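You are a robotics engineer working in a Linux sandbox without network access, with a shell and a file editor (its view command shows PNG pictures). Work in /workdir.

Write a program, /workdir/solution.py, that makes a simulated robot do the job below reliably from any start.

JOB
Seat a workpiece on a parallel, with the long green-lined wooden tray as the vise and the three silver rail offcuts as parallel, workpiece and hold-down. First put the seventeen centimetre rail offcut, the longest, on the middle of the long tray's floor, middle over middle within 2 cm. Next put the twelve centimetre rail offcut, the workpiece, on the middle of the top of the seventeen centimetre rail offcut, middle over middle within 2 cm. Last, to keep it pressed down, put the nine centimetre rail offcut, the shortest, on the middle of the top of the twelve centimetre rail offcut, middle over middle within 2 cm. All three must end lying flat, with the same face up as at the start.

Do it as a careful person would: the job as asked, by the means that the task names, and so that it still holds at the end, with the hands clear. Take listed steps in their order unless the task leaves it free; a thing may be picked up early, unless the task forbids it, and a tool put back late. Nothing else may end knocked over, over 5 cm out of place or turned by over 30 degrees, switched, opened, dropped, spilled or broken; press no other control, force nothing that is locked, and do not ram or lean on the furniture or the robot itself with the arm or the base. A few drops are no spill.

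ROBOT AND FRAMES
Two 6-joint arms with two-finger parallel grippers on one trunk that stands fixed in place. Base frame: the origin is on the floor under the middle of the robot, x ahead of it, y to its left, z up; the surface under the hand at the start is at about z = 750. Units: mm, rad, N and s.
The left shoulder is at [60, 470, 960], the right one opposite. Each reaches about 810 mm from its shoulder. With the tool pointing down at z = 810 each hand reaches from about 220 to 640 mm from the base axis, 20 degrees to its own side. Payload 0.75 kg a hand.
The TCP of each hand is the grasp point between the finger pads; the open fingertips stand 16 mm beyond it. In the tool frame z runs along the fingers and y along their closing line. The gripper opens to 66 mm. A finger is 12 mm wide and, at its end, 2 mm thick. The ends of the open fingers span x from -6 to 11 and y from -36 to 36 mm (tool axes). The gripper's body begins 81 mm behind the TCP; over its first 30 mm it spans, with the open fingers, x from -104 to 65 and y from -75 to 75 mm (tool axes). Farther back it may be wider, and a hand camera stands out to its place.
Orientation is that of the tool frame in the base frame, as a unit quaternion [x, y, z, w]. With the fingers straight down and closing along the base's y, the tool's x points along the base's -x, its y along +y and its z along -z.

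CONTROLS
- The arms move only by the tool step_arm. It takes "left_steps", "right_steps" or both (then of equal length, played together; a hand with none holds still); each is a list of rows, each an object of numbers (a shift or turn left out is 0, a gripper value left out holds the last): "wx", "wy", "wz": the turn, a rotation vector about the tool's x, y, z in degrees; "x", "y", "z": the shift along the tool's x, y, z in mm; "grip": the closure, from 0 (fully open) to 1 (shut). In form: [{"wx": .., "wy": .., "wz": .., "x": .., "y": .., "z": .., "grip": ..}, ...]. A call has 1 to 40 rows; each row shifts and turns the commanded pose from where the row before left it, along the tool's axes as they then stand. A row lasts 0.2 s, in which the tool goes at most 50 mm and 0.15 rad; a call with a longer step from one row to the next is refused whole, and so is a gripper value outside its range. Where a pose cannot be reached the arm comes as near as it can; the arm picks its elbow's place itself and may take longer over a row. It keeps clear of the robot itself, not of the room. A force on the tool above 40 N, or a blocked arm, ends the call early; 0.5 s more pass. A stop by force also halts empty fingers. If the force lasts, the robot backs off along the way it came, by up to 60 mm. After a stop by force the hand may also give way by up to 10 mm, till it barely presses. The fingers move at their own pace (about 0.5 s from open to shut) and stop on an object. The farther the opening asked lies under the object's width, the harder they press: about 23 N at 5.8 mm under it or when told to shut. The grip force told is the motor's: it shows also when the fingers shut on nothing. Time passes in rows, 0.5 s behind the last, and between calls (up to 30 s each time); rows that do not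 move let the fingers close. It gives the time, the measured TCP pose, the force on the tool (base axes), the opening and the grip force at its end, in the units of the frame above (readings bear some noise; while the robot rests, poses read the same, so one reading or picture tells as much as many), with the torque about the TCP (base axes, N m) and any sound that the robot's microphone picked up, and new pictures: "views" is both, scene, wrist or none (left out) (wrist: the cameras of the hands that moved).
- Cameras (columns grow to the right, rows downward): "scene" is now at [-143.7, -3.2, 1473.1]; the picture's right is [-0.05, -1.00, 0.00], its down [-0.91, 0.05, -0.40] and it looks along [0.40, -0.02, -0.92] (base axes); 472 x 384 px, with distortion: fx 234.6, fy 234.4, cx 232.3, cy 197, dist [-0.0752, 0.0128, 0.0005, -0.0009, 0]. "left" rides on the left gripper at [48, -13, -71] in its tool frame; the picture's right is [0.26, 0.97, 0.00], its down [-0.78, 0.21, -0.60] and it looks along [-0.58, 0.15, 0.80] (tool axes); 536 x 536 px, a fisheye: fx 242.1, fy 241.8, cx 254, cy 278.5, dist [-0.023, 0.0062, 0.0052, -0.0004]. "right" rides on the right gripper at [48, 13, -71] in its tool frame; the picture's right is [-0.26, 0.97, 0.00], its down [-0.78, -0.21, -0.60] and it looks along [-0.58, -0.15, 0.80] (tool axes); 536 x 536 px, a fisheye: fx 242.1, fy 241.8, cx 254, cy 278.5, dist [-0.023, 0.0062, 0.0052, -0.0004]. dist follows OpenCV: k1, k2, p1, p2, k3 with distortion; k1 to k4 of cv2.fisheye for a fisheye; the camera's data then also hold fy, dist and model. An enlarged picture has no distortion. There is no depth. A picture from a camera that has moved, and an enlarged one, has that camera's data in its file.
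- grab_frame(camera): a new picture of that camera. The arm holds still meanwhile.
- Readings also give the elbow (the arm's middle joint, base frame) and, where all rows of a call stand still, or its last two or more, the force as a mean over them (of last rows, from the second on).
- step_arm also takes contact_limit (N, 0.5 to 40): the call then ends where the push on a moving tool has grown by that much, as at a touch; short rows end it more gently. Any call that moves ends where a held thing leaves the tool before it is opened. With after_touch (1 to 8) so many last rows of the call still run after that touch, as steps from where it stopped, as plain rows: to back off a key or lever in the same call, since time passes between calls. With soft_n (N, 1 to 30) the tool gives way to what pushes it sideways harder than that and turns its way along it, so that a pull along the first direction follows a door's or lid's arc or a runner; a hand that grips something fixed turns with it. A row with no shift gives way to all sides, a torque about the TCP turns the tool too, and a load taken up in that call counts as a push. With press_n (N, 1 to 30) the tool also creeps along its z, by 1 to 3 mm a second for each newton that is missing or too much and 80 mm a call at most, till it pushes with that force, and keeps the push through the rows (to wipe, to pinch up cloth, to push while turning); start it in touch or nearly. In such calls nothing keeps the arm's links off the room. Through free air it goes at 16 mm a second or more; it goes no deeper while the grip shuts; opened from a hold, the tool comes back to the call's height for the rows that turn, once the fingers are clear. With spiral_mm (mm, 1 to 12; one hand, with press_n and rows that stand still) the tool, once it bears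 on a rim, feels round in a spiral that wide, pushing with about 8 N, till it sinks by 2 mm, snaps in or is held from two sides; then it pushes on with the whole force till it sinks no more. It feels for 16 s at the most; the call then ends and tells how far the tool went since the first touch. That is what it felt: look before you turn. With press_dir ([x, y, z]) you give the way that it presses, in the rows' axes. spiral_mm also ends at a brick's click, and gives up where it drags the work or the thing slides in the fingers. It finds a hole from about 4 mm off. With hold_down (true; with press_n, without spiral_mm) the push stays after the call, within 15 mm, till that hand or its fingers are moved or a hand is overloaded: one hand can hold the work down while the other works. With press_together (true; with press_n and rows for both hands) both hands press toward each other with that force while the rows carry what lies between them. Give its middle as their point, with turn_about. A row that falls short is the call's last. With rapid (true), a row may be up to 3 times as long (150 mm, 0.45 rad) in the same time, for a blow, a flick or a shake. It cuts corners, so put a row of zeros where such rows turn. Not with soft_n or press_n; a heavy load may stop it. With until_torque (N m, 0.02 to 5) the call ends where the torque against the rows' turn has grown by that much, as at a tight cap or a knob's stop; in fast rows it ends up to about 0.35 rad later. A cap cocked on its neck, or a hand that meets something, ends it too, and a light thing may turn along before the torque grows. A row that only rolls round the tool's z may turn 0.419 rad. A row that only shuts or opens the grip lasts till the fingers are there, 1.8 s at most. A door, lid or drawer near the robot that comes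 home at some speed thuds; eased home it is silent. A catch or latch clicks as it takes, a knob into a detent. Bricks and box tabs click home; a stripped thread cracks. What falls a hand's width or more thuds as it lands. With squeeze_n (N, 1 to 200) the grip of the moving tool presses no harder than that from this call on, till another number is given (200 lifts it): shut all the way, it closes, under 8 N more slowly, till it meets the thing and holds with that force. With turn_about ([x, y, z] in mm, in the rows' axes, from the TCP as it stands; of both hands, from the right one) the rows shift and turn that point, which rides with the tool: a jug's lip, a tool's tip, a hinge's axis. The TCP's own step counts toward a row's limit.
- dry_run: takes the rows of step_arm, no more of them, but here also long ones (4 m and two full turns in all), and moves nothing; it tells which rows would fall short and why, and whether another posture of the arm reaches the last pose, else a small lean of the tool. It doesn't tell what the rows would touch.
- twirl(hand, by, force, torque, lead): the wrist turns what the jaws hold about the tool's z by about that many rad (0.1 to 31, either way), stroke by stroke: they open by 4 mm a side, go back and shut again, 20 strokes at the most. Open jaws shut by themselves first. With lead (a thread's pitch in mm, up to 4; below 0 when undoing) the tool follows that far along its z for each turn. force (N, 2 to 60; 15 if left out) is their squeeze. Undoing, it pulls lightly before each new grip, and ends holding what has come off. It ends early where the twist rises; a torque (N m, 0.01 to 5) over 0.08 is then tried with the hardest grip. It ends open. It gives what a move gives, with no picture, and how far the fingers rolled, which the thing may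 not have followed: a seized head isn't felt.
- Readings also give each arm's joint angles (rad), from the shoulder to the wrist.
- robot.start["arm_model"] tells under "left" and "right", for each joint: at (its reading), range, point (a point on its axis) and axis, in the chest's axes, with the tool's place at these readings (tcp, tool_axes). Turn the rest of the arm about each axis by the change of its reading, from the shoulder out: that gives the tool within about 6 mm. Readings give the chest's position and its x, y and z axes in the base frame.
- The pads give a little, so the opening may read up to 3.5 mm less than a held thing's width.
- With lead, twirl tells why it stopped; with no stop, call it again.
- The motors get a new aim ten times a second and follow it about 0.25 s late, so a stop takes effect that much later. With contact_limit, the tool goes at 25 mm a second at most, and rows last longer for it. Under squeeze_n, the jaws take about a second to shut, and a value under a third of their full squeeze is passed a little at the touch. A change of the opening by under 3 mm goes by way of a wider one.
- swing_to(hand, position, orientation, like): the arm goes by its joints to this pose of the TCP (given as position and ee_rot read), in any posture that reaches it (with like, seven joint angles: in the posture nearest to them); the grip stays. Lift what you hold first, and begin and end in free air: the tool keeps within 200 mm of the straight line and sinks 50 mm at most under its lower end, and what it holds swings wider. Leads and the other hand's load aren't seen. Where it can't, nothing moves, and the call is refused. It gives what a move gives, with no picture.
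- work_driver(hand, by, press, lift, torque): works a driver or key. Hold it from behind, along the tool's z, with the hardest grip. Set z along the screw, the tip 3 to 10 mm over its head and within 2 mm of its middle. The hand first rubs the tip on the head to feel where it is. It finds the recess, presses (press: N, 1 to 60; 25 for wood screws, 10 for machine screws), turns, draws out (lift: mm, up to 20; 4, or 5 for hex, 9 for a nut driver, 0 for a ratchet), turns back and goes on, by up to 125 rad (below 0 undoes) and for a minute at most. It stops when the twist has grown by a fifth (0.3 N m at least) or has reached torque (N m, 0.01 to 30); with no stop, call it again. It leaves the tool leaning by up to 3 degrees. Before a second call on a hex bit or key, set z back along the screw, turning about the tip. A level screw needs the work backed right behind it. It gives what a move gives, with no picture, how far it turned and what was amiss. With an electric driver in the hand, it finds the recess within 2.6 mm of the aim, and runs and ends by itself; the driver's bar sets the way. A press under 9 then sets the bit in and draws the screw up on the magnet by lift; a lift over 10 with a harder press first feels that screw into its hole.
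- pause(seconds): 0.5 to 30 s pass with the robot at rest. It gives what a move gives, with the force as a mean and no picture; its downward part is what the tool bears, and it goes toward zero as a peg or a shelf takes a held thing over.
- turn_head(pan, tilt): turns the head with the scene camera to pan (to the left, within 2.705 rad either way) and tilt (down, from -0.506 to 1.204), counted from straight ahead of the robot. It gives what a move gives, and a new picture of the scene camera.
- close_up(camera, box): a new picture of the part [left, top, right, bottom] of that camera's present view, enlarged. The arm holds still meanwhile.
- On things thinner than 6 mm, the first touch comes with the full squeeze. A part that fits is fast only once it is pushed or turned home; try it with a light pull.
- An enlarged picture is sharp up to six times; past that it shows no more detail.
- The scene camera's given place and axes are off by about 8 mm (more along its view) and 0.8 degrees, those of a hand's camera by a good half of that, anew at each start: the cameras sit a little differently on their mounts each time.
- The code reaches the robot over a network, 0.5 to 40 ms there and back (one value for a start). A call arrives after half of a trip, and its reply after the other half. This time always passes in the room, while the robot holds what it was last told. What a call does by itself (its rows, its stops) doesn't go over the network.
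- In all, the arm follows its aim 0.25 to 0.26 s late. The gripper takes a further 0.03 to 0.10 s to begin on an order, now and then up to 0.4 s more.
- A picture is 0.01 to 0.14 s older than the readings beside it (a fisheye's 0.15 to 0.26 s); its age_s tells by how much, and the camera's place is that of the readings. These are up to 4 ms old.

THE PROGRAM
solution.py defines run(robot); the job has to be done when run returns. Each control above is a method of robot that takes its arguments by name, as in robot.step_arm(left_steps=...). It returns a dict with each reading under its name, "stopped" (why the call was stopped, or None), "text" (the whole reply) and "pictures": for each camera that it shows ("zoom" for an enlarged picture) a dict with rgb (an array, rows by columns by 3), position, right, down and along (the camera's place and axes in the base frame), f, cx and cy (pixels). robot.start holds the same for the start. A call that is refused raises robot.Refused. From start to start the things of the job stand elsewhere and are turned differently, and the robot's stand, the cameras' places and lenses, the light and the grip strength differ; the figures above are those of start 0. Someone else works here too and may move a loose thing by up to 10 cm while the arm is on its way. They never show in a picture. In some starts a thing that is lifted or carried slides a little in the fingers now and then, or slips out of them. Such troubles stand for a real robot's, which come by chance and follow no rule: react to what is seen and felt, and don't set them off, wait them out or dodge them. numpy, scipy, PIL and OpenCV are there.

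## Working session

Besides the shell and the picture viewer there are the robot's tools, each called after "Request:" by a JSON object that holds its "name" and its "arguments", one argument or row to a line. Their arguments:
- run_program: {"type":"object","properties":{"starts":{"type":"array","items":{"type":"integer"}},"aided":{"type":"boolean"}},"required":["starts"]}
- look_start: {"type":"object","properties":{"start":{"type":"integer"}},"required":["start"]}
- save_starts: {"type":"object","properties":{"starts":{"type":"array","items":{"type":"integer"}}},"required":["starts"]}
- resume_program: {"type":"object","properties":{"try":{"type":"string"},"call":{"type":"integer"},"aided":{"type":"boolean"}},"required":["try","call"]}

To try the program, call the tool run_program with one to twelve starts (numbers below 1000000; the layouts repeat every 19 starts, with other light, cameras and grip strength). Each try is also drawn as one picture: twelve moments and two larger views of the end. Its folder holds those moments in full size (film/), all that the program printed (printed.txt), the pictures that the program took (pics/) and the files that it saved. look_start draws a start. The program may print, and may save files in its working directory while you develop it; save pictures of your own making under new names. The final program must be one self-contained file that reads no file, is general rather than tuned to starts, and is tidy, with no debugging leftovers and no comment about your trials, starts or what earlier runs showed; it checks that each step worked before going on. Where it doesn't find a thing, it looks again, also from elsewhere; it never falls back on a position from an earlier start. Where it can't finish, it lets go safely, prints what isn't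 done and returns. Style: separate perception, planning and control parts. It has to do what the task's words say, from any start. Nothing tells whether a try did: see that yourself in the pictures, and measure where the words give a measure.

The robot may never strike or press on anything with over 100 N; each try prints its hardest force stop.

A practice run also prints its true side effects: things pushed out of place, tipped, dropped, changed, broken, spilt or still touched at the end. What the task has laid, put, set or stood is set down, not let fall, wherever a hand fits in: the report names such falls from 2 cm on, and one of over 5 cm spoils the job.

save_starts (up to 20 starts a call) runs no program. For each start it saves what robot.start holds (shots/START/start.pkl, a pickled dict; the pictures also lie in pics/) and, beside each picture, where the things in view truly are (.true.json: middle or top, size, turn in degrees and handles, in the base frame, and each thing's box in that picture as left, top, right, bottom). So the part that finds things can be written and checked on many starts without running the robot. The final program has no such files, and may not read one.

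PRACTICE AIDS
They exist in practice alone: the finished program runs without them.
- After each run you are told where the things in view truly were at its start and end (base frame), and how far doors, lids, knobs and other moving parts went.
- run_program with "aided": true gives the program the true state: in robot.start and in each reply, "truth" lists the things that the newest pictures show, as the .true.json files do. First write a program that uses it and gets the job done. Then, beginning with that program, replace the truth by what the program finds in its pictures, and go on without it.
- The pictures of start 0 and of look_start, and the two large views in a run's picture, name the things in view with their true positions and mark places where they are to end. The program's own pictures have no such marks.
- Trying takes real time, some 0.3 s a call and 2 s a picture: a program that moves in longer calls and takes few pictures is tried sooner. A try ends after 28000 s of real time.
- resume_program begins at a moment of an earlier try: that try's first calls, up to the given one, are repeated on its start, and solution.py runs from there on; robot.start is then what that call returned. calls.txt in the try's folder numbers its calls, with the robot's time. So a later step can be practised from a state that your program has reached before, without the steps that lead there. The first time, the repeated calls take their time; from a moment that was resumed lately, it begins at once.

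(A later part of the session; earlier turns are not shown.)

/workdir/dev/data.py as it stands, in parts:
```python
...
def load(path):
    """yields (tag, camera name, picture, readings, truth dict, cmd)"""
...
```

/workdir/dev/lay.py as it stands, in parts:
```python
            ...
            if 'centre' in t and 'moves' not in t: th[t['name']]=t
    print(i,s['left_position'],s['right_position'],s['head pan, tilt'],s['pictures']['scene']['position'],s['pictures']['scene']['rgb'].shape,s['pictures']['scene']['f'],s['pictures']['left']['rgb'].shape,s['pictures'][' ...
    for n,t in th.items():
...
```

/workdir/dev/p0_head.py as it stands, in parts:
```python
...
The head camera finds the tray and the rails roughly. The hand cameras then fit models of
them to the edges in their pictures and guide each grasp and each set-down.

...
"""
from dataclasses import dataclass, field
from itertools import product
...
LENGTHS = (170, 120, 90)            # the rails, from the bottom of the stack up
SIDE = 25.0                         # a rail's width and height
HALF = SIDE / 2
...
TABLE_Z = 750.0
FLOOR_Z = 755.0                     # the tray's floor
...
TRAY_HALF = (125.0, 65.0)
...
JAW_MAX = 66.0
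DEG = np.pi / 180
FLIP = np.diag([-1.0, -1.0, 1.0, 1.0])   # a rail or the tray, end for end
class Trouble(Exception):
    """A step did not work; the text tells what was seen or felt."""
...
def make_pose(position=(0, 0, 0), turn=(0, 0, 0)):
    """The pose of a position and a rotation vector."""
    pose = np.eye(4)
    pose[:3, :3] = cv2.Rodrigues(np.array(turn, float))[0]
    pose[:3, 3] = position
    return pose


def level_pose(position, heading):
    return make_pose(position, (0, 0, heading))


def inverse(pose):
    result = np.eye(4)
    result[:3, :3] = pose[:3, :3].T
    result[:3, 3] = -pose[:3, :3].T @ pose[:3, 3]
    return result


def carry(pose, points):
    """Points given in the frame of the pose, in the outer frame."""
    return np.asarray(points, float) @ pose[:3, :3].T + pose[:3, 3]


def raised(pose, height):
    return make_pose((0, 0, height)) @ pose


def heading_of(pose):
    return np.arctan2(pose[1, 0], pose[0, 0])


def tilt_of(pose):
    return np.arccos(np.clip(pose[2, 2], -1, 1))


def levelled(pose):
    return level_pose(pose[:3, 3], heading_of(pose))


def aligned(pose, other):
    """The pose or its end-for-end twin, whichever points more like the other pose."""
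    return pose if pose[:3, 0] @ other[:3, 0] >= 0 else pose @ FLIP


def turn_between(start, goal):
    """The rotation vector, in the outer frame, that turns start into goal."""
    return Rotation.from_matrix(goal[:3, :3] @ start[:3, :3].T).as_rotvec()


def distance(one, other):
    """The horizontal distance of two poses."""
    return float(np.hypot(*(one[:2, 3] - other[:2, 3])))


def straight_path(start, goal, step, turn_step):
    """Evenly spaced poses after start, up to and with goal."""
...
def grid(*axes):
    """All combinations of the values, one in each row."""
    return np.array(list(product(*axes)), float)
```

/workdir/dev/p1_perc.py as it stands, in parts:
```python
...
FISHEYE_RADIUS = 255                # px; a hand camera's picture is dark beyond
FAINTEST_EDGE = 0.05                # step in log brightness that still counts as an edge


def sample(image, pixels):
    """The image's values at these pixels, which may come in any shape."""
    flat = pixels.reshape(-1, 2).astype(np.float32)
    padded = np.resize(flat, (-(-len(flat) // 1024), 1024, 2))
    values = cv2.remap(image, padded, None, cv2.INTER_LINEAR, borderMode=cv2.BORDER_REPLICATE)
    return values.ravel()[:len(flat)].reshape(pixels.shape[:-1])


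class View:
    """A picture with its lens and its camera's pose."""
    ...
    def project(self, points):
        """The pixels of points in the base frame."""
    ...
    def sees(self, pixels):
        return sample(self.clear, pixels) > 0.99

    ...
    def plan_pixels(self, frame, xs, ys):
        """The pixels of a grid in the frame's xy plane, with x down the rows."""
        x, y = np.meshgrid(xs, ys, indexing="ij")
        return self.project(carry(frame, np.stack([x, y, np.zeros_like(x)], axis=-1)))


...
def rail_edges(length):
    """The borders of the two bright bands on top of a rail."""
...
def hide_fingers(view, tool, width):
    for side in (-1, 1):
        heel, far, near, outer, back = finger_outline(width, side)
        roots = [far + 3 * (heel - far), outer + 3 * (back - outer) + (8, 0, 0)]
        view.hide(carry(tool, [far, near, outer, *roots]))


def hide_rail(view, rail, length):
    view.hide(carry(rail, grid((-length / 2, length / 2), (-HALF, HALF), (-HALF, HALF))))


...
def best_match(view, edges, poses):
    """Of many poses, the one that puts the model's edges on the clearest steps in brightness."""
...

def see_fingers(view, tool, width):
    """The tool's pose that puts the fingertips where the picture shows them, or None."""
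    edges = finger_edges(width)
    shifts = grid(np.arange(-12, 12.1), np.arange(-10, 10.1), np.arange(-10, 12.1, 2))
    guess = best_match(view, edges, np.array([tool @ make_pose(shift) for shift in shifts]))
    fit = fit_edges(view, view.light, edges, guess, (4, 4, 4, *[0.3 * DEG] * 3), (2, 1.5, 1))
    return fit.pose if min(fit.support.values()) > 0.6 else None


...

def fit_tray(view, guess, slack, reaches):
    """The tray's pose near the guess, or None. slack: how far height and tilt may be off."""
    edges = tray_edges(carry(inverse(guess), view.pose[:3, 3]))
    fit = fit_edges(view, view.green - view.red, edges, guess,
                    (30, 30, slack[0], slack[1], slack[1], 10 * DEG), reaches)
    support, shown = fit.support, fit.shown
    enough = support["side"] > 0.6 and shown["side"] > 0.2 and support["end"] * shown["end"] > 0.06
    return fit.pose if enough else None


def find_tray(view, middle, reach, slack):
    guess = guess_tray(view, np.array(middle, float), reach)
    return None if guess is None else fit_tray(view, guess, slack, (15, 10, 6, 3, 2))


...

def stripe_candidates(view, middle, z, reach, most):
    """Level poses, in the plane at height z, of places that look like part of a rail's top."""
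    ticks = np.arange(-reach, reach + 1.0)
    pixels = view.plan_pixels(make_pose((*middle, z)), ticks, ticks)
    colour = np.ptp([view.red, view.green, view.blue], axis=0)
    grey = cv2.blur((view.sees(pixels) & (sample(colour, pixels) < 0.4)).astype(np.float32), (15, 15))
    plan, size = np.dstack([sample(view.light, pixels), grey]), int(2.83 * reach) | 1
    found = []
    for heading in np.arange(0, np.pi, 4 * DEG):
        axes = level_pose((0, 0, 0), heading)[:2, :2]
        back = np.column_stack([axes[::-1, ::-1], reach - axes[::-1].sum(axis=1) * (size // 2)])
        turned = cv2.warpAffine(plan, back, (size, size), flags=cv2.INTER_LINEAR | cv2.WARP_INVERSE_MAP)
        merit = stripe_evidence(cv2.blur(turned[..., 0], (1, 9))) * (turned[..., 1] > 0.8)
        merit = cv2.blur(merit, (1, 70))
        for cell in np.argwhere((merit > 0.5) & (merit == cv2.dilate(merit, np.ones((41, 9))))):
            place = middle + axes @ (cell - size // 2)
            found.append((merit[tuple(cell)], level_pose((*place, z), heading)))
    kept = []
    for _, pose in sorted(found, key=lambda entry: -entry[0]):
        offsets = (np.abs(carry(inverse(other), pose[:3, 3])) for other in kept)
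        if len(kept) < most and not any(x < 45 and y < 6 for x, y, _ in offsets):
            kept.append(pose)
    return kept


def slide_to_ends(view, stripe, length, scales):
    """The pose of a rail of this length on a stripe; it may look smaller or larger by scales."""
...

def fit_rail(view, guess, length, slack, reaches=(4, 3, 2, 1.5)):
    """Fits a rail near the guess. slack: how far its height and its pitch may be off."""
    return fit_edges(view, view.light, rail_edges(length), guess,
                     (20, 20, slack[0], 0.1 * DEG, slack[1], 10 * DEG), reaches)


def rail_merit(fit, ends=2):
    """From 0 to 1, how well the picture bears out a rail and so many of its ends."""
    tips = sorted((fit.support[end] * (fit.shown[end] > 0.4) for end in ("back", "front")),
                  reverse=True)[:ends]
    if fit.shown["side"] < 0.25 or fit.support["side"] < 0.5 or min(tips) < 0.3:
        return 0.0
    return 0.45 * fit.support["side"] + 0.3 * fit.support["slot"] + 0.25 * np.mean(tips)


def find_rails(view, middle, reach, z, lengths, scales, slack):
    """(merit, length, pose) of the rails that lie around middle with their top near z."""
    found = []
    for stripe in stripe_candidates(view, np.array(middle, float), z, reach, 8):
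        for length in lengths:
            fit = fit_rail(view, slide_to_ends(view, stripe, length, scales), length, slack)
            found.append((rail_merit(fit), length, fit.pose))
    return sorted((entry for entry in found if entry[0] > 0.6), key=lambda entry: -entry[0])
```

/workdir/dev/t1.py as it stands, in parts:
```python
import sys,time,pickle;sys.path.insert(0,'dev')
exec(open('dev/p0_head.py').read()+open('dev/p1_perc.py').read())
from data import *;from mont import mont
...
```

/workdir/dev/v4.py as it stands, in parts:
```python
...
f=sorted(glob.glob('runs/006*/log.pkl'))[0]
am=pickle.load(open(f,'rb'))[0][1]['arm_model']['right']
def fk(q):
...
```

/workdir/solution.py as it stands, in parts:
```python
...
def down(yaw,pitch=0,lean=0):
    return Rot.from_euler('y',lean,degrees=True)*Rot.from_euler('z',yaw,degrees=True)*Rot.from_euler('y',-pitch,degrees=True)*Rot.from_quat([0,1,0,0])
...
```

```bash
cd /workdir; ls shots/16 shots/16/pics; python - <<'E'
import json,glob
for s in range(19):
    T={}
    for f in glob.glob(f'/workdir/shots/{s}/pics/*.true.json'):
        j=json.load(open(f))
        for t in (j if isinstance(j,list) else j.get('things',[])):
            T[t['name']]=t
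    print(s,'; '.join(f"{n[:9]} {[int(v) for v in (t.get('centre') or t.get('top'))[:2]]} {t.get('yaw')}" for n,t in sorted(T.items()) if n.split()[0] in('seventeen','twelve','nine','capture') or 'clock' in n or 'sponge' in n))
E
```

```text
shots/16:
pics
start.pkl

shots/16/pics:
000_left.json
000_left.png
000_left.true.json
000_right.json
000_right.png
000_right.true.json
000_scene.json
000_scene.png
000_scene.true.json
0 capture t [373, -53] 3.0; chess clo [563, -270] -90.0; clock min [521, -209] None; clock pow [521, -335] None; clock res [521, -287] None; clock roc [569, -270] None; clock sta [521, -248] None; nine cent [333, 343] -90.0; seventeen [246, 83] 0.0; sponge [550, 265] None; twelve ce [285, -267] -90.0
1 capture t [333, -27] -180.0; chess clo [563, -320] -90.0; clock min [521, -259] None; clock pow [521, -385] None; clock res [521, -337] None; clock roc [569, -320] None; clock sta [521, -298] None; nine cent [405, 224] -90.0; seventeen [243, -123] 0.0; sponge [550, 215] None; twelve ce [384, -399] -90.0
2 capture t [491, -25] -2.0; chess clo [613, -320] -90.0; clock min [571, -259] None; clock pow [571, -385] None; clock res [571, -337] None; clock roc [619, -320] None; clock sta [571, -298] None; nine cent [432, 181] -90.0; seventeen [323, -74] 0.0; sponge [600, 215] None; twelve ce [404, -244] -90.0
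3 capture t [376, -114] -6.0; chess clo [563, -270] -90.0; clock min [521, -209] None; clock res [521, -287] None; clock roc [569, -270] None; clock sta [521, -248] None; nine cent [412, 327] -90.0; seventeen [253, 27] 0.0; sponge [550, 265] None; twelve ce [263, -292] -90.0
4 capture t [380, -50] 0.0; chess clo [563, -320] -90.0; clock res [521, -337] None; clock roc [569, -320] None; clock sta [521, -298] None; nine cent [267, 185] -90.0; seventeen [235, -58] 0.0; sponge [550, 215] None; twelve ce [290, -374] -90.0
5 capture t [380, -8] -176.0; chess clo [563, -320] -90.0; clock min [521, -259] None; clock pow [521, -385] None; clock res [521, -337] None; clock roc [569, -320] None; clock sta [521, -298] None; nine cent [307, 242] -90.0; seventeen [257, -127] 0.0; sponge [550, 215] None; twelve ce [317, -301] -90.0
6 capture t [386, -120] 5.0; chess clo [563, -320] -90.0; clock min [521, -259] None; clock pow [521, -385] None; clock res [521, -337] None; clock roc [569, -320] None; clock sta [521, -298] None; nine cent [378, 134] -90.0; seventeen [283, -133] 0.0; sponge [550, 215] None; twelve ce [370, -307] -90.0
7 capture t [422, 9] 178.0; chess clo [613, -220] -90.0; clock min [571, -159] None; clock res [571, -237] None; clock roc [619, -220] None; clock sta [571, -198] None; nine cent [333, 233] -90.0; seventeen [325, -51] 0.0; sponge [600, 315] None; twelve ce [473, -235] -90.0
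8 capture t [353, -62] -174.0; chess clo [563, -270] -90.0; clock min [521, -209] None; clock res [521, -287] None; clock roc [569, -270] None; clock sta [521, -248] None; nine cent [277, 216] -90.0; seventeen [234, -20] 0.0; sponge [550, 265] None; twelve ce [293, -224] -90.0
9 capture t [444, -42] -1.0; chess clo [563, -370] -90.0; clock min [521, -309] None; clock pow [521, -435] None; clock roc [569, -370] None; clock sta [521, -348] None; nine cent [321, 144] -90.0; seventeen [229, -77] 0.0; sponge [550, 165] None; twelve ce [426, -291] -90.0
10 capture t [469, 74] -3.0; chess clo [613, -220] -90.0; clock min [571, -159] None; clock res [571, -237] None; clock roc [619, -220] None; clock sta [571, -198] None; nine cent [297, 158] -90.0; seventeen [300, 1] 0.0; sponge [600, 315] None; twelve ce [433, -310] -90.0
11 capture t [368, -45] -163.0; chess clo [563, -270] -90.0; clock min [521, -209] None; clock pow [521, -335] None; clock res [521, -287] None; clock roc [569, -270] None; clock sta [521, -248] None; nine cent [292, 246] -90.0; seventeen [232, 87] 0.0; sponge [550, 265] None; twelve ce [383, -283] -90.0
12 capture t [434, -44] -175.0; chess clo [613, -270] -90.0; clock min [571, -209] None; clock res [571, -287] None; clock roc [619, -270] None; clock sta [571, -248] None; nine cent [427, 140] -90.0; seventeen [290, -101] 0.0; sponge [600, 265] None; twelve ce [314, -300] -90.0
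13 capture t [435, 20] -176.0; chess clo [613, -220] -90.0; clock min [571, -159] None; clock roc [619, -220] None; nine cent [412, 352] -90.0; seventeen [336, -73] 0.0; sponge [600, 315] None; twelve ce [307, -211] -90.0
14 capture t [400, 37] 176.0; chess clo [563, -320] -90.0; clock min [521, -259] None; clock res [521, -337] None; clock roc [569, -320] None; clock sta [521, -298] None; nine cent [308, 205] -90.0; seventeen [254, -118] 0.0; sponge [550, 215] None; twelve ce [412, -351] -90.0
15 capture t [379, 26] -7.0; chess clo [563, -220] -90.0; clock pow [521, -285] None; clock res [521, -237] None; clock roc [569, -220] None; nine cent [284, 243] -90.0; seventeen [274, 26] 0.0; sponge [550, 315] None; twelve ce [274, -198] -90.0
16 capture t [330, -50] 0.0; chess clo [513, -320] -90.0; clock min [471, -259] None; clock pow [471, -385] None; clock res [471, -337] None; clock roc [519, -320] None; clock sta [471, -298] None; nine cent [382, 171] -90.0; seventeen [206, -70] 0.0; twelve ce [283, -377] -90.0
17 capture t [380, 0] 0.0; chess clo [563, -270] -90.0; clock min [521, -209] None; clock pow [521, -335] None; clock res [521, -287] None; clock roc [569, -270] None; clock sta [521, -248] None; nine cent [423, 239] -90.0; seventeen [288, -83] 0.0; sponge [550, 265] None; twelve ce [403, -174] -90.0
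18 capture t [530, 50] 0.0; chess clo [713, -220] -90.0; clock min [671, -159] None; clock roc [719, -220] None; nine cent [405, 319] -90.0; seventeen [405, -33] 0.0; sponge [700, 315] None; twelve ce [531, -223] -90.0
```

```bash
cd /workdir; python - <<'E'
s=open('dev/p1_perc.py').read()
s=s.replace('''def rail_merit(fit, ends=2):
    """From 0 to 1, how well the picture bears out a rail and so many of its ends."""
    tips = sorted((fit.support[end] * (fit.shown[end] > 0.4) for end in ("back", "front")),
                  reverse=True)[:ends]
    if fit.shown["side"] < 0.25 or fit.support["side"] < 0.5 or min(tips) < 0.3:
        return 0.0
''','''def rail_merit(fit, ends):
    """From 0 to 1, how well the picture bears out a rail and so many of its ends."""
    tips = sorted((fit.support[end] * (fit.shown[end] > 0.4) for end in ("back", "front")),
                  reverse=True)[:ends]
    if fit.shown["side"] < 0.2 or fit.support["side"] < 0.5 or min(tips) < 0.5:
        return 0.0
''')
i=s.index('def find_rails(')
s=s[:i]+'''def find_rails(view, middle, reach, tops, lengths):
    """The poses, by length, of the rails around middle whose top lies near one of tops."""
    scales = np.arange(0.88, 1.13, 0.04) if view.fisheye else np.arange(0.96, 1.09, 0.03)
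    slack = (8, 6 * DEG) if view.fisheye else (8, 0.5 * DEG)
    candidates = []
    for top in tops:
        for stripe, length in product(stripe_candidates(view, np.array(middle), top, reach), lengths):
            fit = fit_rail(view, slide_to_ends(view, stripe, length, scales), length, slack)
            candidates.append((rail_merit(fit, ends=2), length, fit.pose))
    found = {}
    for merit, length, pose in sorted(candidates, key=lambda entry: -entry[0]):
        if merit > 0.88 and pose[2, 3] > TABLE_Z - 25:
            found.setdefault(length, pose)
    return found


def track_rail(view, guess, length, play):
    """The pose of a rail that is within play (shifts and turns) of the guess, or None."""
    poses = np.array([guess @ make_pose(offset[:3], offset[3:]) for offset in play])
    fit = fit_rail(view, best_match(view, rail_edges(length), poses), length, (8, 6 * DEG),
                   (3, 2, 1.5))
    return fit.pose if rail_merit(fit, ends=1) > 0.7 else None


def is_bare(view, frame, half_length, half_width):
    """Whether no edge of anything crosses this rectangle of the frame's xy plane."""
    pixels = view.plan_pixels(frame, np.arange(-half_length, half_length + 1.0),
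                              np.arange(-half_width, half_width + 1.0))
    steepest = max(np.hypot(*np.gradient(cv2.GaussianBlur(sample(channel, pixels), (0, 0), 2))).max()
                   for channel in (view.red, view.green, view.blue))
    return view.sees(pixels).all() and steepest < BARE_SLOPE
'''
s=s.replace("def stripe_candidates(view, middle, z, reach, most):","def stripe_candidates(view, middle, z, reach, most=8):")
s=s.replace('''FAINTEST_EDGE = 0.05                # step in log brightness that still counts as an edge
''','''FAINTEST_EDGE = 0.05                # step in log brightness that still counts as an edge
BARE_SLOPE = 0.025                  # log brightness per mm; grain and gloss stay below it

# How a rail may have shifted and turned since it was last seen, lying or in the fingers.
LYING_PLAY = grid(np.linspace(-10, 10, 9), np.linspace(-7, 7, 15), np.linspace(-9, 9, 7),
                  [0], [0], np.linspace(-3, 3, 3) * DEG)
HELD_PLAY = grid(np.linspace(-20, 20, 17), [-1, 0, 1], np.linspace(-10, 10, 7),
                 [0], np.linspace(-15, 15, 11) * DEG, [0])
''')
open('dev/p1_perc.py','w').write(s)
E
cat > dev/p2_plan.py <<'E'


# ----------------------------------------------------------------------------- planning

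PAD = np.array([3.0, 0.0, 6.0])     # the middle of the pads' contact, in the tool frame
DOWN = np.diag([-1.0, 1.0, -1.0, 1.0])   # fingers down, camera looking ahead along x
ELBOW, WRIST = 2, 4                 # places in the list of an arm's six joints
LOOK_HEIGHT = 120.0                 # over the grasp, for the first look at a rail
CARRY_GAP = 17.0                    # between a carried rail and the top of the stack
LOWEST_CARRY = TABLE_Z + 42 + HALF  # clears the small things on the table
SIDESTEP = 50.0                     # from here, beside its seat, a held rail leaves the stack in view
SPOT_GAP = 40.0                     # from the tray's wall to a rail that is laid aside


class Chain:
    """An arm's kinematics, from the model that the robot gives."""

    def __init__(self, model, chest):
        self.live = [i for i, axis in enumerate(model["axis"]) if any(axis)]
        axes = np.array(model["axis"])[self.live] @ chest[:3, :3].T
        self.axes = axes / np.linalg.norm(axes, axis=1, keepdims=True)
        self.points = carry(chest, np.array(model["point"])[self.live])
        self.rest = np.array(model["at"])[self.live]
        self.low, self.high = np.array(model["range"])[self.live].T
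        turn = Rotation.from_matrix(np.array(model["tool_axes"]).T).as_rotvec()
        self.tool = chest @ make_pose(model["tcp"], turn)
        self.shoulder = self.points[1]
        self.wrist = carry(inverse(self.tool), self.points[WRIST])
        self.span = np.linalg.norm(np.diff(self.points[[1, ELBOW, WRIST]], axis=0), axis=1).sum()

    def _links(self, joints):
        links = [np.eye(4)]
        for axis, point, angle in zip(self.axes, self.points, joints - self.rest):
            step = make_pose(turn=axis * angle)
            step[:3, 3] = point - step[:3, :3] @ point
            links.append(links[-1] @ step)
        return np.array(links[1:])

    def pose(self, joints):
        return self._links(joints)[-1] @ self.tool

    def solve(self, pose, seed):
        """The joint angles near seed that give this pose, or None."""
        if np.linalg.norm(carry(pose, self.wrist) - self.shoulder) > self.span:
            return None
        joints = np.array(seed, float)
        for _ in range(30):
            links = self._links(joints)
            now = links[-1] @ self.tool
            error = np.concatenate([pose[:3, 3] - now[:3, 3], 200 * turn_between(now, pose)])
            if np.abs(error).max() < 0.02:
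                return (joints + np.pi) % (2 * np.pi) - np.pi
            axes = np.einsum("kij,kj->ki", links[:, :3, :3], self.axes)
            points = np.einsum("kij,kj->ki", links[:, :3, :3], self.points) + links[:, :3, 3]
            jacobian = np.hstack([np.cross(axes, now[:3, 3] - points), 200 * axes]).T
            step = np.linalg.lstsq(jacobian, error, rcond=1e-4)[0]
            joints += step * min(1, 0.4 / np.abs(step[:-1]).max(initial=1e-9))
        return None

    def allows(self, joints, room):
        """Whether the joints keep this room to their stops and from being stretched out."""
        return (joints is not None and min(joints[ELBOW], joints[WRIST]) > 5 * room
                and (joints > self.low + room).all() and (joints < self.high - room).all())


@dataclass
class Plan:
    """How one arm takes a rail from start to goal. The hand faces along the rail's x."""
    arm: "Arm"
    start: np.ndarray
    goal: np.ndarray
    pitch: float                    # the fingers point ahead by this much, to reach farther
    lean: float                     # and aside, while gripping, to keep off the robot's deck

    def grasp(self, height=0.0):
        """The hand's pose this far back from gripping the rail's middle."""
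        back = 2.5 + height + 20 * np.tan(abs(self.lean))
        return (self.start @ make_pose(turn=(self.lean, 0, 0))
                @ make_pose((0, 0, back), (0, -self.pitch, 0)) @ DOWN @ make_pose(-PAD))

    def held(self):
        """The rail's pose in the hand, once the pads have squared it."""
        return inverse(make_pose((0, 0, 2.5), (0, -self.pitch, 0)) @ DOWN @ make_pose(-PAD))

    def route(self):
        """The hand's poses on the way, from the first look to the set-down."""
        hand = inverse(self.held())
        lifted, arrived = (at_height(pose, carry_height(self.goal)) for pose in (self.start, self.goal))
        carried = [lifted, *straight_path(lifted, arrived, 150, 0.8), self.goal]
        return [self.grasp(LOOK_HEIGHT), self.grasp(), *(pose @ hand for pose in carried)]

    def strain(self):
        """How awkward the arm's postures are on the route; inf if it cannot take them."""
        postures = []
        for hand in self.route():
            postures.append(self.arm.posture(hand, postures[-1] if postures else None, room=0.095))
            if postures[-1] is None:
                return np.inf
        postures = np.array(postures)
        if np.abs(np.diff(postures, axis=0)).max() > np.pi:
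            return np.inf
        return 0.3 * np.abs(postures[:, -1]).max() + 1 / postures[:, ELBOW].min()


def at_height(pose, z):
    return level_pose((*pose[:2, 3], z), heading_of(pose))


def carry_height(goal):
    return max(LOWEST_CARRY, goal[2, 3] + CARRY_GAP)


def beside(goal):
    """The place at carrying height next to the goal, on the robot's side."""
    side = -np.sign(goal[0, 1]) * SIDESTEP
    return at_height(goal @ make_pose((0, side, 0)), carry_height(goal))


def vantage(shoulder, point, z):
    """A hand pose within easy reach from which the hand's camera sees this point well."""
    way = np.asarray(point) - shoulder[:2]
    place = shoulder[:2] + way * min(1, 530 / np.linalg.norm(way))
    return level_pose((*place, z), np.arctan2(way[1], way[0])) @ DOWN


def plan_transfer(arms, start, goal, steepest, is_clear):
    """The most upright way to take a rail from start to goal, or None."""
    for lean in np.array([0, 10, 15, 20, 25, 30]) * DEG:
        for pitch in np.arange(0, steepest + DEG, 5 * DEG):
            plans = [Plan(arm, first, last, pitch, -np.sign(first[0, 1]) * lean) for arm, first, last
                     in product(arms, (start, start @ FLIP), (goal, goal @ FLIP))]
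            rated = sorted(((plan.strain(), plan) for plan in plans), key=lambda entry: entry[0])
            for strain, plan in rated:
                if strain < np.inf and is_clear(plan):
                    return plan
    return None


def plan_relay(arms, start, spots, goal, steepest, is_clear):
    """A way to a free spot from which some arm can take the rail on to the goal, or None."""
    plans = [plan_transfer(arms, start, spot, steepest, is_clear) for spot in spots
             if plan_transfer(arms, spot, goal, steepest, lambda plan: True)]
    return min(filter(None, plans), key=lambda plan: plan.pitch + abs(plan.lean), default=None)


def spots_around_tray():
    """Poses in the tray's frame where a rail might be laid on the table, next to a wall."""
    spots = []
    for quarter, side in product((0, 1), (0, 2)):
        wall = level_pose((0, 0, TABLE_Z + HALF - FLOOR_Z), (quarter + side) * np.pi / 2)
        slides = np.arange(-90, 91, 30) if quarter == 0 else (-30, 0, 30)
        spots += [wall @ make_pose((x, TRAY_HALF[1 - quarter] + SPOT_GAP, 0)) for x in slides]
    return spots


def is_seated(rail, seat):
    """Whether a rail lies flat on its seat, well within the job's 2 cm and safe from tipping."""
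    along, across, up = np.abs(carry(inverse(seat), rail[:3, 3]))
    return along < 10 and across < 5 and up < 7 and tilt_of(rail) < 6 * DEG
E
cat > dev/p3_ctrl.py <<'E'


# ------------------------------------------------------------------------------ control

APPROACH_WIDTH = 40.0               # the opening with which the fingers go down beside a rail
RELEASE_WIDTH = 54.0
SAFE_Z = 885.0                      # the hand travels at or above this height
STILL = [{}] * 3                    # rows in which the arm comes to rest
FAST, STEADY, SLOW = (40.0, 0.14), (20.0, 0.09), (8.0, 0.04)    # mm and rad in a row
PARK = (300.0, 400.0, 1030.0)       # for the left hand; out of the head camera's way
HEAD_TILES = ((410, 0), (410, -320), (410, 320))
LOOKOUTS = ((270, 0), (340, -270), (340, 270), (460, 0), (490, -270), (490, 270))
MOST_ROUNDS = 14


class Friction:
    """How far each joint's aim must lead it: an offset, and a drag in the way it moves."""

    def __init__(self):
        self.values = np.array([(0, 3), (-20, 18), (8, 8), (0, 2), (0, 2), (0, 2)]) / 1000
        doubt = np.array([(3, 3), (12, 10), (8, 6), (5, 3), (5, 3), (5, 3)]) / 1000
        self.doubt = np.array([np.diag(row ** 2) for row in doubt])

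    def aims(self, joints, aim, path):
        """The aims that lead the joints along the path, and the way that each moved last."""
        reached, aim, way, aims = joints.copy(), aim.copy(), np.zeros(len(joints)), []
        for waypoint in path:
            moving = np.abs(waypoint - reached) > 0.0012
            way[moving] = np.sign(waypoint - reached)[moving]
            reached[moving] = waypoint[moving]
            aim[moving] = (waypoint + self.values[:, 0] + way * self.values[:, 1])[moving]
            aims.append(aim.copy())
        return aims, way

    def learn(self, lead, way, travel):
        """A Kalman step with the lead that was left after a free move of this much travel."""
        for joint in np.flatnonzero(way):
            doubt = self.doubt[joint] + np.diag((np.array([0.02, 0.004]) * (travel + 0.04)) ** 2)
            seen = np.array([1, way[joint]])
            gain = doubt @ seen / (seen @ doubt @ seen + 0.001 ** 2)
            self.values[joint] += gain * (lead[joint] - seen @ self.values[joint])
            self.values[joint, 1] = max(self.values[joint, 1], 0)
            self.doubt[joint] = doubt - np.outer(gain, seen @ doubt)


class Arm:
    """One soft arm. Its poses are those of the fingers, corrected by what its camera saw."""

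    def __init__(self, robot, side):
        self.robot, self.side = robot, side
        start = robot.start
        turn = Rotation.from_matrix(np.array(start["chest axes"]).T).as_rotvec()
        self.chain = Chain(start["arm_model"][side], make_pose(start["chest position"], turn))
        self.friction = Friction()
        self.mount, self.tilt, self.rise = np.eye(4), np.eye(4), 0.0
        self.calibrated = False
        self.held = None            # the pose of a gripped rail, in the hand's frame
        self._note(start)
        self.aim = self.joints
        self.parked = False

    def _note(self, reply):
        turn = Rotation.from_quat(reply[f"{self.side}_ee_rot"]).as_rotvec()
        self.reading = make_pose(reply[f"{self.side}_position"], turn)
        self.width = reply[f"{self.side}_width"]
        told = np.array(reply[f"{self.side}_joint angles"])[self.chain.live]
        solved = self.chain.solve(self.reading, told)
        self.joints = told if solved is None else solved

    @property
    def tool(self):
        pose = self.tilt @ self.reading
        pose[:3, 3] = self.reading[:3, 3] + (0, 0, self.rise)
        return pose

    @property
    def hand(self):
        return self.tool @ self.mount

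    def posture(self, hand, seed=None, room=0.03):
        """The joint angles that put the hand there, or None."""
        tool = hand @ inverse(self.mount)
        reading = self.tilt.T @ tool
        reading[:3, 3] = tool[:3, 3] - (0, 0, self.rise)
        joints = self.chain.solve(reading, self.chain.rest if seed is None else seed)
        return joints if self.chain.allows(joints, room) else None

    def _postures(self, hands):
        postures = [self.joints]
        for hand in hands:
            postures.append(self.posture(hand, postures[-1]))
            if postures[-1] is None:
                raise Trouble(f"the {self.side} arm does not reach {np.round(hand[:3, 3])}")
        return postures[1:]

    def _rows(self, aims, step, turn_step):
        poses = [self.chain.pose(self.aim)]
        for aim in aims:
            poses += straight_path(poses[-1], self.chain.pose(aim), step, turn_step)
        rows = []
        for before, after in zip(poses, poses[1:]):
            change = inverse(before) @ after
            values = [*change[:3, 3], *np.degrees(turn_between(np.eye(4), change))]
            rows.append(dict(zip(("x", "y", "z", "wx", "wy", "wz"), map(float, values))))
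        return rows

    def _play(self, rows):
        for first in range(0, len(rows), 40):
            reply = self.robot.step_arm(**{f"{self.side}_steps": rows[first:first + 40]})
            self._note(reply)
            if reply["stopped"]:
                self._stay(reply)
                raise Trouble(f"the {self.side} arm was stopped: {reply['stopped']}")

    def _stay(self, reply):
        """After a stop, makes the pose where the arm stands its aim."""
        self.aim = self.joints
        with suppress(self.robot.Refused):
            self._note(self.robot.swing_to(hand=self.side, position=reply[f"{self.side}_position"],
                                           orientation=reply[f"{self.side}_ee_rot"],
                                           like=reply[f"{self.side}_joint angles"]))

    def _follow(self, path, free=True):
        before = self.joints
        aims, way = self.friction.aims(before, self.aim, path)
        rows, self.aim, self.parked = self._rows(aims, 48, 0.145), aims[-1], False
        self._play(rows + STILL)
        if free:
            self.friction.learn(self.aim - self.joints, way, np.abs(self.joints - before)[1:3].max())

    def miss(self, hand):
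        return np.linalg.norm(self.hand[:3, 3] - hand[:3, 3])

    def move(self, hand, pace, tolerance=3.0):
        """Moves the hand straight to this pose and corrects what the soft joints leave."""
        for _ in range(3):
            self._follow(self._postures(straight_path(self.hand, hand, *pace)))
            if self.miss(hand) < tolerance:
                return
        if self.miss(hand) > tolerance + 4:
            raise Trouble(f"the {self.side} hand stays {self.miss(hand):.0f} mm short")

    def withdraw(self):
        if self.hand[2, 3] < SAFE_Z - 15:
            self.move(raised(self.hand, SAFE_Z - self.hand[2, 3]), STEADY, 15)

    def _swing(self, hand, step, turn_step):
        goal = self.posture(hand)
        if goal is None:
            raise Trouble(f"the {self.side} arm does not reach {np.round(hand[:3, 3])}")
        count = 1 + int(max(self.miss(hand) / step, np.abs(goal - self.joints).max() / turn_step))
        return np.linspace(self.joints, goal, count + 1)[1:]

    def travel(self, hand):
        """Takes the empty hand up and over to a high pose, by its joints."""
        self.withdraw()
        self._follow(self._swing(hand, 35, 0.1))

    def park(self):
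        if not self.parked:
            self.travel(make_pose(np.array(PARK) * (1, np.sign(self.chain.shoulder[1]), 1)) @ DOWN)
            self.jaws(APPROACH_WIDTH)
            self.parked = True

    def keeps_clear(self, route):
        """Whether the robot lets the hand take this route, and go a little nearer and lower."""
        path = list(self._swing(route[0], 400, 1.0))
        for hand in route[1:]:
            path.append(self.posture(make_pose((-3, 0, -4)) @ hand, path[-1]))
            if path[-1] is None:
                return False
        reply = self.robot.dry_run(**{f"{self.side}_steps": self._rows(path, 1000, 2)})
        return "fall short" not in reply["text"]

    def jaws(self, width):
        if abs(width - self.width) > 2:
            self._play([{"grip": 1 - width / JAW_MAX}, {}])

    def touch_down(self, hand):
        """Lowers the hand through this pose in small steps, till what it holds is borne."""
        for height in np.arange(4, -15, -2.0):
            goal = raised(hand, height)
            self._follow(self._postures(straight_path(self.hand, goal, 4, 0.02)), free=False)
            if self.hand[2, 3] - goal[2, 3] > 2.5 and height <= 0:
                return
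        raise Trouble("nothing bears the rail where it should rest")

    def look(self):
        """A view from the hand's camera, with the fingers masked."""
        reply = self.robot.grab_frame(camera=self.side)
        self._note(reply)
        view = View(reply["pictures"][self.side])
        view.pose = self.tool @ inverse(self.reading) @ view.pose
        if not self.calibrated:
            fingers = see_fingers(view, self.tool, self.width)
            if fingers is not None:
                self.mount, self.calibrated = inverse(self.tool) @ fingers, True
        hide_fingers(view, self.hand, self.width)
        return view

    def true_up(self, view, tray):
        """Corrects the hand and its view so that the tray, as seen, stands level at its height."""
        to_tool = inverse(self.tool)
        self.tilt = make_pose(turn=turn_between(tray, levelled(tray))) @ self.tilt
        self.rise += FLOOR_Z - (self.tool @ to_tool @ tray)[2, 3]
        view.pose = self.tool @ to_tool @ view.pose
        return levelled(self.tool @ to_tool @ tray)


class Job:
    """What is known of the bench, and the steps that build the stack."""

    def __init__(self, robot):
        self.robot = robot
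        self.arms = [Arm(robot, "left"), Arm(robot, "right")]
        self.tray = None
        self.stack = []             # the seated rails' poses in the tray's frame, bottom first
        self.loose = {}             # the other rails' poses, by length
        self.spots = []             # free places on the table, in the tray's frame
        self.carried = None         # the length of the rail that was gripped last

    @property
    def length(self):
        """The length of the rail that is due."""
        return LENGTHS[len(self.stack)]

    def seat(self, level):
        """Where the rail of this level belongs, in the tray's frame."""
        return raised(self.stack[level - 1], SIDE) if level else make_pose((0, 0, HALF))

    def tops(self):
        """The heights at which the top of the rail that is due may lie."""
        return [TABLE_Z + SIDE + 2] + [FLOOR_Z + SIDE * (n + 2) for n in range(len(self.stack))]

    # -- finding things

    def survey(self):
        """Finds the tray and the loose rails with the head, and what is missing with the hands."""
        for arm in self.arms:
            arm.park()
        self.tray, self.loose, self.spots = None, {}, []
        whole = View(self.robot.turn_head(pan=0.0, tilt=0.95)["pictures"]["scene"])
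        views = []
        for x, y in HEAD_TILES:
            corners = whole.project(grid((x - 240, x + 240), (y - 240, y + 240), [TABLE_Z]))
            corners = np.clip(corners, 0, whole.light.shape[::-1])
            box = [int(value) for value in (*corners.min(axis=0), *corners.max(axis=0))]
            views.append(View(self.robot.close_up(camera="scene", box=box)["pictures"]["zoom"]))
            self.scan(views[-1], (x, y), 260, self.tops()[:1])
        if self.tray is not None:
            self.spots = [spot for spot in spots_around_tray() if any(
                is_bare(view, raised(self.tray @ spot, -HALF), self.length / 2 + 12, SPOT_GAP - 12)
                for view in views)]
        for point in LOOKOUTS:
            if self.tray is not None and self.length in self.loose:
                return
            arm = min(self.arms, key=lambda arm: np.linalg.norm(arm.chain.shoulder[:2] - point))
            arm.travel(vantage(arm.chain.shoulder, point, 960))
            self.scan(arm.look(), point, 200, self.tops())
            arm.park()
        if self.tray is None or self.length not in self.loose:
            raise Trouble("cannot find the " + ("tray" if self.tray is None else "rail"))

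    def scan(self, view, middle, reach, tops):
        if self.tray is None:
            self.tray = find_tray(view, middle, reach, (10, (4 if view.fisheye else 0.3) * DEG))
        missing = [length for length in LENGTHS[len(self.stack):] if length not in self.loose]
        for length, pose in find_rails(view, middle, reach, tops, missing).items():
            self.loose[length] = at_height(pose, TABLE_Z + HALF)

    def see_tray(self, arm, view):
        """Finds the tray in a hand's view, and corrects the hand by it."""
        slack = (8, 3 * DEG)
        tray = fit_tray(view, self.tray, slack, (10, 6, 3, 2))
        if tray is None:
            tray = find_tray(view, self.tray[:2, 3], 240, slack)
        if tray is None:
            self.tray = None
            raise Trouble("the tray is not where it was")
        self.tray = aligned(arm.true_up(view, tray), self.tray)

    def see_held(self, arm, view):
        """Measures how the rail sits in the fingers, and masks it in the view."""
        rail = track_rail(view, arm.hand @ arm.held, self.carried, HELD_PLAY)
        if rail is None:
            raise Trouble("the rail does not sit in the fingers as it should")
        arm.held = inverse(arm.hand) @ rail
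        hide_rail(view, rail, self.carried)

    def see_loose(self, view, middle):
        """Finds the rail that is due around middle, wherever it rests."""
        rail = find_rails(view, middle, 170, self.tops(), [self.length]).get(self.length)
        if rail is None:
            raise Trouble("the rail is not where it was")
        return resting(rail)

    # -- the steps

    def choose_plan(self):
        """Plans the way of the rail that is due: to its seat, or to a spot for the other arm."""
        for arm in self.arms:
            arm.park()
        start, goal = self.loose[self.length], self.tray @ self.seat(len(self.stack))
        start = at_height(start, max(start[2, 3], TABLE_Z + HALF))
        plan = plan_transfer(self.arms, start, goal, 25 * DEG, self.is_clear)
        if plan is not None:
            return plan, None
        self.survey()
        spots = [self.tray @ spot for spot in self.spots]
        plan = plan_relay(self.arms, start, spots, goal, 25 * DEG, self.is_clear)
        if plan is None:
            raise Trouble("no arm can take the rail to its seat")
        return plan, inverse(self.tray) @ plan.goal

    @staticmethod
    def is_clear(plan):
        return plan.arm.keeps_clear(plan.route())

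    def advance(self):
        """One round of work on the rail that is due."""
        if self.tray is None or self.length not in self.loose:
            self.survey()
        plan, spot = self.choose_plan()
        arm = plan.arm
        if not arm.calibrated:
            arm.travel(vantage(arm.chain.shoulder, self.tray[:2, 3], 910))
            self.see_tray(arm, arm.look())
        self.pick(plan)
        if spot is None:
            self.put_on_stack(arm, plan.goal)
        else:
            self.put_aside(arm, spot, plan.goal)

    def pick(self, plan):
        arm, length = plan.arm, self.length
        planned = self.loose.pop(length)
        arm.travel(plan.grasp(LOOK_HEIGHT))
        plan.start = aligned(self.see_loose(arm.look(), planned[:2, 3]), plan.start)
        if plan.strain() == np.inf or not self.is_clear(plan):
            self.loose[length] = plan.start
            raise Trouble("the rail lies so that it needs another grasp")
        for height, tolerance in ((50, 8.0), (27, 1.8)):
            for _ in range(4):
                arm.move(plan.grasp(height), STEADY, tolerance / 2)
                self.follow_rail(plan)
                if arm.miss(plan.grasp(height)) < tolerance:
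                    break
        arm.move(plan.grasp(), SLOW, 2.0)
        self.follow_rail(plan)
        if arm.miss(plan.grasp()) > 4.5:
            raise Trouble("the fingers are not around the rail's middle")
        arm.jaws(0)
        if abs(arm.width - SIDE) > 4:
            raise Trouble(f"the fingers shut to {arm.width:.0f} mm, which is not the rail")
        arm.held, self.carried = inverse(arm.hand) @ plan.start, length
        if plan.lean:
            arm.held = plan.held() @ make_pose((0, 0, -4))
        arm.move(raised(arm.hand, 20), SLOW, 8)
        self.bring(arm, at_height(plan.start, max(carry_height(plan.goal), plan.start[2, 3] + 25)), 5)
        self.see_held(arm, arm.look())

    def follow_rail(self, plan):
        """Looks again at the rail under the hand."""
        arm = plan.arm
        rail = track_rail(arm.look(), plan.start, self.length, LYING_PLAY)
        if rail is None:
            arm.move(plan.grasp(LOOK_HEIGHT), STEADY, 10)
            self.loose[self.length] = self.see_loose(arm.look(), plan.start[:2, 3])
            raise Trouble("the rail has moved")
        plan.start = resting(rail)

    @staticmethod
    def bring(arm, rail, tolerance, pace=STEADY):
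        arm.move(rail @ inverse(arm.held), pace, tolerance)

    def put_on_stack(self, arm, facing):
        level = len(self.stack)

        def goal():
            return aligned(self.tray @ self.seat(level), facing)

        for _ in range(3):
            self.bring(arm, beside(goal()), 5)
            view = self.look_while_holding(arm)
            if distance(arm.hand @ arm.held, beside(goal())) < 15:
                break
        if level:
            self.check_seat(view, level - 1)
        for _ in range(6):
            self.bring(arm, raised(goal(), CARRY_GAP - 5), 1.0, SLOW if _ else STEADY)
            self.look_while_holding(arm)
            if misalignment(arm.hand @ arm.held, goal()) < 1.5:
                break
        if misalignment(arm.hand @ arm.held, goal()) > 4:
            raise Trouble("the rail does not come to rest over its seat")
        self.set_down(arm, goal())
        view = arm.look()
        self.see_tray(arm, view)
        self.check_seat(view, level)

    def look_while_holding(self, arm):
        view = arm.look()
        self.see_held(arm, view)
        self.see_tray(arm, view)
        return view

    def check_seat(self, view, level):
        """Takes the rail of this level as the top of the stack, if the view shows it seated."""
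        seat = self.seat(level)
        guess = self.stack[level] if level < len(self.stack) else seat
        del self.stack[level:]
        rail = track_rail(view, self.tray @ guess, LENGTHS[level], LYING_PLAY)
        if rail is None or not is_seated(rail, self.tray @ seat):
            raise Trouble(f"the {LENGTHS[level]} mm rail is not on its seat")
        self.stack.append(at_height(inverse(self.tray) @ rail, seat[2, 3]))

    def put_aside(self, arm, spot, facing):
        goal = aligned(self.tray @ spot, facing)
        self.bring(arm, at_height(goal, (arm.hand @ arm.held)[2, 3]), 5)
        self.look_while_holding(arm)
        goal = aligned(self.tray @ spot, facing)
        self.bring(arm, raised(goal, 12), 1.5)
        self.set_down(arm, goal, APPROACH_WIDTH)
        self.loose[self.carried] = goal

    @staticmethod
    def set_down(arm, rail, width=RELEASE_WIDTH):
        arm.touch_down(rail @ inverse(arm.held))
        arm.jaws(width)
        arm.held = None
        arm.move(raised(arm.hand, 30), SLOW, 10)
        arm.move(raised(arm.hand, 40), STEADY, 10)

    def let_go(self):
        for arm in self.arms:
            arm.held = None
            arm.jaws(APPROACH_WIDTH)


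def run(robot):
    job = Job(robot)
    for _ in range(MOST_ROUNDS):
        if len(job.stack) == len(LENGTHS):
            break
        try:
            job.advance()
        except Trouble as trouble:
            print(f"Setback: {trouble}.")
            job.let_go()
    for arm in job.arms:
        arm.park()
    print(job.stack)
E
cat >> dev/p2_plan.py <<'E'


def resting(rail):
    """A measured rail, taken as level unless it clearly lies aslant."""
    return levelled(rail) if tilt_of(rail) < 6 * DEG else rail


def misalignment(rail, seat):
    """How far (mm) a rail over its seat is off across it, or in the lie of its ends."""
    local = inverse(seat) @ rail
    return max(abs(local[0, 3]) / 2, abs(local[1, 3]), 40 * abs(local[1, 0]), 40 * abs(local[2, 0]))
E
sed -i 's/^from dataclasses import dataclass, field/from contextlib import suppress\nfrom dataclasses import dataclass/' dev/p0_head.py
cat > dev/harness.py <<'E'


# ---- dev harness (not part of the final program)
import pickle, time, traceback, sys
np.set_printoptions(precision=1, suppress=True, linewidth=200)
_LOG = []; _T = {}; _TXT = open("trace.txt", "w")
def _p(*a): print(*a, file=_TXT, flush=True)
class _Spy:
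    def __init__(self, robot):
        self._r = robot; self.start = robot.start; self.Refused = robot.Refused; self.n = 0; self.t = 0
    def __getattr__(self, name):
        def call(**k):
            r = getattr(self._r, name)(**k); self.n += 1; self.t = r.get("t", self.t)
            for t in r.get("truth", []):
                if "centre" in t: _T[t["name"].split()[0]] = t
            if r.get("stopped"): _p("   STOPPED", name, r["stopped"])
            if name == "dry_run": _p("   dry", r["text"][:150].replace("\n", " "))
            return r
        return call
_NM = {170: "seventeen", 120: "twelve", 90: "nine"}
def _f(P): return "None" if P is None else f"{P[:3,3]} h{np.degrees(heading_of(P)):.1f} p{np.degrees(np.arcsin(P[2,0])):.1f}"
def _tr(n):
    t = _T.get(n); return f"true {t['centre']} {t.get('yaw')}" if t else ""
def _wrap(owner, name, after):
    f = owner[name] if isinstance(owner, dict) else getattr(owner, name)
    def g(*a, **k):
        r = f(*a, **k); after(r, *a, **k); return r
    if isinstance(owner, dict): owner[name] = g
    else: setattr(owner, name, g)
_G = globals(); _S = {}
_vi = View.__init__
def _vinit(self, picture):
    _vi(self, picture); self.picture = picture; self.no = len(_LOG); _LOG.append(dict(picture=picture, uses=[]))
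View.__init__ = _vinit
def _use(view, kind, **k): _LOG[view.no]["uses"].append(dict(kind=kind, pose=view.pose.copy(), clear=np.packbits(view.clear > 0), truth=dict(_T), **k))
_wrap(_G, "fit_rail", lambda r, *a, **k: _S.__setitem__("fit", r))
def _sup():
    f = _S["fit"]; return " ".join(f"{k[0:2]}{f.support[k]:.2f}/{f.shown[k]:.1f}" for k in ("side", "slot", "front", "back"))
def _a_track(r, view, guess, length, play):
    _use(view, "track", guess=guess, length=length, held=play is HELD_PLAY, result=r, fit=_S["fit"].pose)
    _p(f"  #{view.no} track{'H' if play is HELD_PLAY else 'L'} {length}", _f(r), "d", None if r is None else (inverse(guess) @ r)[:3, 3], _sup(), _tr(_NM[length]))
_wrap(_G, "track_rail", _a_track)
def _a_find(r, view, middle, reach, tops, lengths):
    _use(view, "find", middle=middle, reach=reach, tops=tops, lengths=lengths, result=r)
    _p(f"  #{view.no} find", lengths, "; ".join(f"{l} {_f(p)} {_tr(_NM[l])}" for l, p in r.items()))
_wrap(_G, "find_rails", _a_find)
def _a_tray(r, view, guess, *a):
    _use(view, "tray", guess=guess, result=r)
    if r is None or not view.fisheye: _p(f"  #{view.no} tray", _f(r), _tr("capture"))
_wrap(_G, "fit_tray", _a_tray)
_wrap(Arm, "true_up", lambda r, arm, view, tray: _p(f"  #{view.no} tray", _f(r), "tilt", np.degrees(turn_between(np.eye(4), arm.tilt))[:2], f"rise {arm.rise:.1f}", _tr("capture")))
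_wrap(_G, "see_fingers", lambda r, view, tool, w: _p(f"  #{view.no} fingers", None if r is None else (inverse(tool) @ r)[:3, 3]))
def _a_follow(r, arm, path, free=True):
    _p(f"   c{arm.robot.n} t{arm.robot.t:.0f} {arm.side[0]} at", arm.hand[:3, 3], "err", arm.reading[:3, 3] - arm.chain.pose(path[-1])[:3, 3], "dq", np.round((arm.joints - path[-1]) * 1000).astype(int), "fr", np.round(arm.friction.values[1:3].ravel() * 1000).astype(int), f"w{arm.width}", "" if free else "feel")
_wrap(Arm, "_follow", _a_follow)
_wrap(Arm, "jaws", lambda r, arm, w: _p(f"   c{arm.robot.n} {arm.side[0]} jaws {w} -> {arm.width} at", arm.hand[:3, 3]))
_wrap(Job, "see_held", lambda r, job, arm, view: _p("     held", _f(arm.held @ DOWN)))
def _a_plan(r, job):
    p = r[0] if isinstance(r, tuple) else r
    s = f"PLAN {job.length} {p.arm.side} pitch {np.degrees(p.pitch):.0f} lean {np.degrees(p.lean):.0f} {_f(p.start)} -> {_f(p.goal)} spots {len(job.spots)}"
    _p(s); _S.setdefault("plans", []).append(f"{job.length}{p.arm.side[0]}{np.degrees(p.pitch):.0f}" + (f"L{np.degrees(p.lean):.0f}" if p.lean else ""))
_wrap(Job, "choose_plan", _a_plan)
_print = print
def print(*a, **k):
    if "file" not in k: _print("PRINT", *a, file=_TXT, flush=True)
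    _print(*a, **k)
_run = run
def run(robot):
    spy = _Spy(robot); t0 = time.time()
    try: _run(spy)
    except Exception: _print(traceback.format_exc()[-1500:]); _p(traceback.format_exc())
    _print(" ".join(_S.get("plans", [])), f"calls {spy.n} pics {len(_LOG)} t {spy.t:.0f} real {time.time()-t0:.0f}")
    pickle.dump(_LOG, open("log.pkl", "wb"))
E
cat > dev/build.sh <<'E'
#!/bin/bash
cd /workdir
cat dev/p0_head.py dev/p1_perc.py dev/p2_plan.py dev/p3_ctrl.py > solution.py
for extra in "$@"; do cat dev/$extra.py >> solution.py; done
python -m py_compile solution.py && wc -l solution.py
E
chmod +x dev/build.sh; dev/build.sh
cat > dev/t6.py <<'E'
import sys,time,pickle,json,glob
exec(''.join(open(f'dev/{n}.py').read() for n in('p0_head','p1_perc','p2_plan','p3_ctrl')))
np.set_printoptions(precision=1,suppress=True,linewidth=200)
class R: pass
for s in range(19):
    T={}
    for f in glob.glob(f'/workdir/shots/{s}/pics/*.true.json'):
        for t in json.load(open(f))['things']: T[t['name'].split()[0]]=t
    r=R();r.start=pickle.load(open(f'shots/{s}/start.pkl','rb'))
    arms=[Arm(r,'left'),Arm(r,'right')]
    tray=level_pose((*T['capture']['centre'][:2],755),(T['capture']['yaw']+90)*DEG)
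    out=[]
    for lv,n in enumerate(('seventeen','twelve','nine')):
        st=level_pose((*T[n]['centre'][:2],762.5),(T[n]['yaw']+90)*DEG);goal=raised(tray,12.5+25*lv)
        t=time.time();p=plan_transfer(arms,st,goal,25*DEG,lambda p:True);tag=''
        if p is None: p=plan_relay(arms,st,[tray@x for x in spots_around_tray()],goal,25*DEG,lambda p:True);tag='relay '+str(p.goal[:2,3] if p else None)
        out.append(f"{p.arm.side[0]} p{np.degrees(p.pitch):.0f} {np.degrees(heading_of(p.start)):.0f}>{np.degrees(heading_of(p.goal)):.0f} {tag} {time.time()-t:.1f}s" if p else 'NONE')
    print(s,' | '.join(out))
E
python dev/t6.py
```

```text
1122 solution.py
0 r p0 -90>-87  0.0s | r p0 0>93  0.0s | l p10 180>-87  0.0s
1 r p0 90>90  0.0s | r p0 0>90  0.0s | l p0 0>-90  0.0s
2 r p15 90>88  0.1s | r p15 180>88  0.1s | l p0 0>88 relay [386.1 -21.3] 5.0s
3 r p0 90>84  0.0s | r p0 0>84  0.0s | l p0 0>-96 relay [274.7 -73.2] 7.8s
4 r p0 90>90  0.0s | r p5 180>90  0.0s | l p10 0>-90  0.0s
5 r p0 90>94  0.0s | r p0 0>94  0.0s | l p0 0>-86  0.0s
6 r p0 90>95  0.0s | r p0 0>95  0.0s | l p0 0>-85 relay [276.2 -69.4] 7.5s
7 l p0 90>88  0.0s | r p5 0>88  0.0s | l p0 0>-92  0.0s
8 r p0 90>96  0.0s | r p0 0>96  0.0s | l p5 0>-84  0.0s
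9 r p0 90>89  0.0s | r p0 0>89  0.0s | l p20 0>-91  0.1s
10 l p0 -90>-93  0.0s | r p0 0>87 relay [359.4 -10.4] 5.6s | l p0 0>-93  0.0s
11 r p0 -90>-73  0.0s | r p0 0>107  0.0s | l p5 0>-73  0.0s
12 r p0 90>95  0.0s | r p0 0>95  0.0s | l p15 0>-85  0.1s
13 l p10 -90>-86  0.1s | r p10 0>94  0.1s | l p0 0>-86  0.0s
14 r p10 90>86  0.1s | r p10 180>86  0.0s | l p0 0>-94  0.0s
15 l p0 -90>-97  0.0s | r p0 0>83  0.0s | l p0 0>-97  0.0s
16 r p0 90>90  0.0s | r p5 180>90  0.0s | l p0 0>-90  0.0s
17 r p0 90>90  0.0s | r p0 0>90  0.0s | l p0 0>-90  0.0s
18 l p20 -90>-90  0.1s | r p0 0>90 relay [425. -40.] 4.5s | l p20 180>-90  0.1s
```

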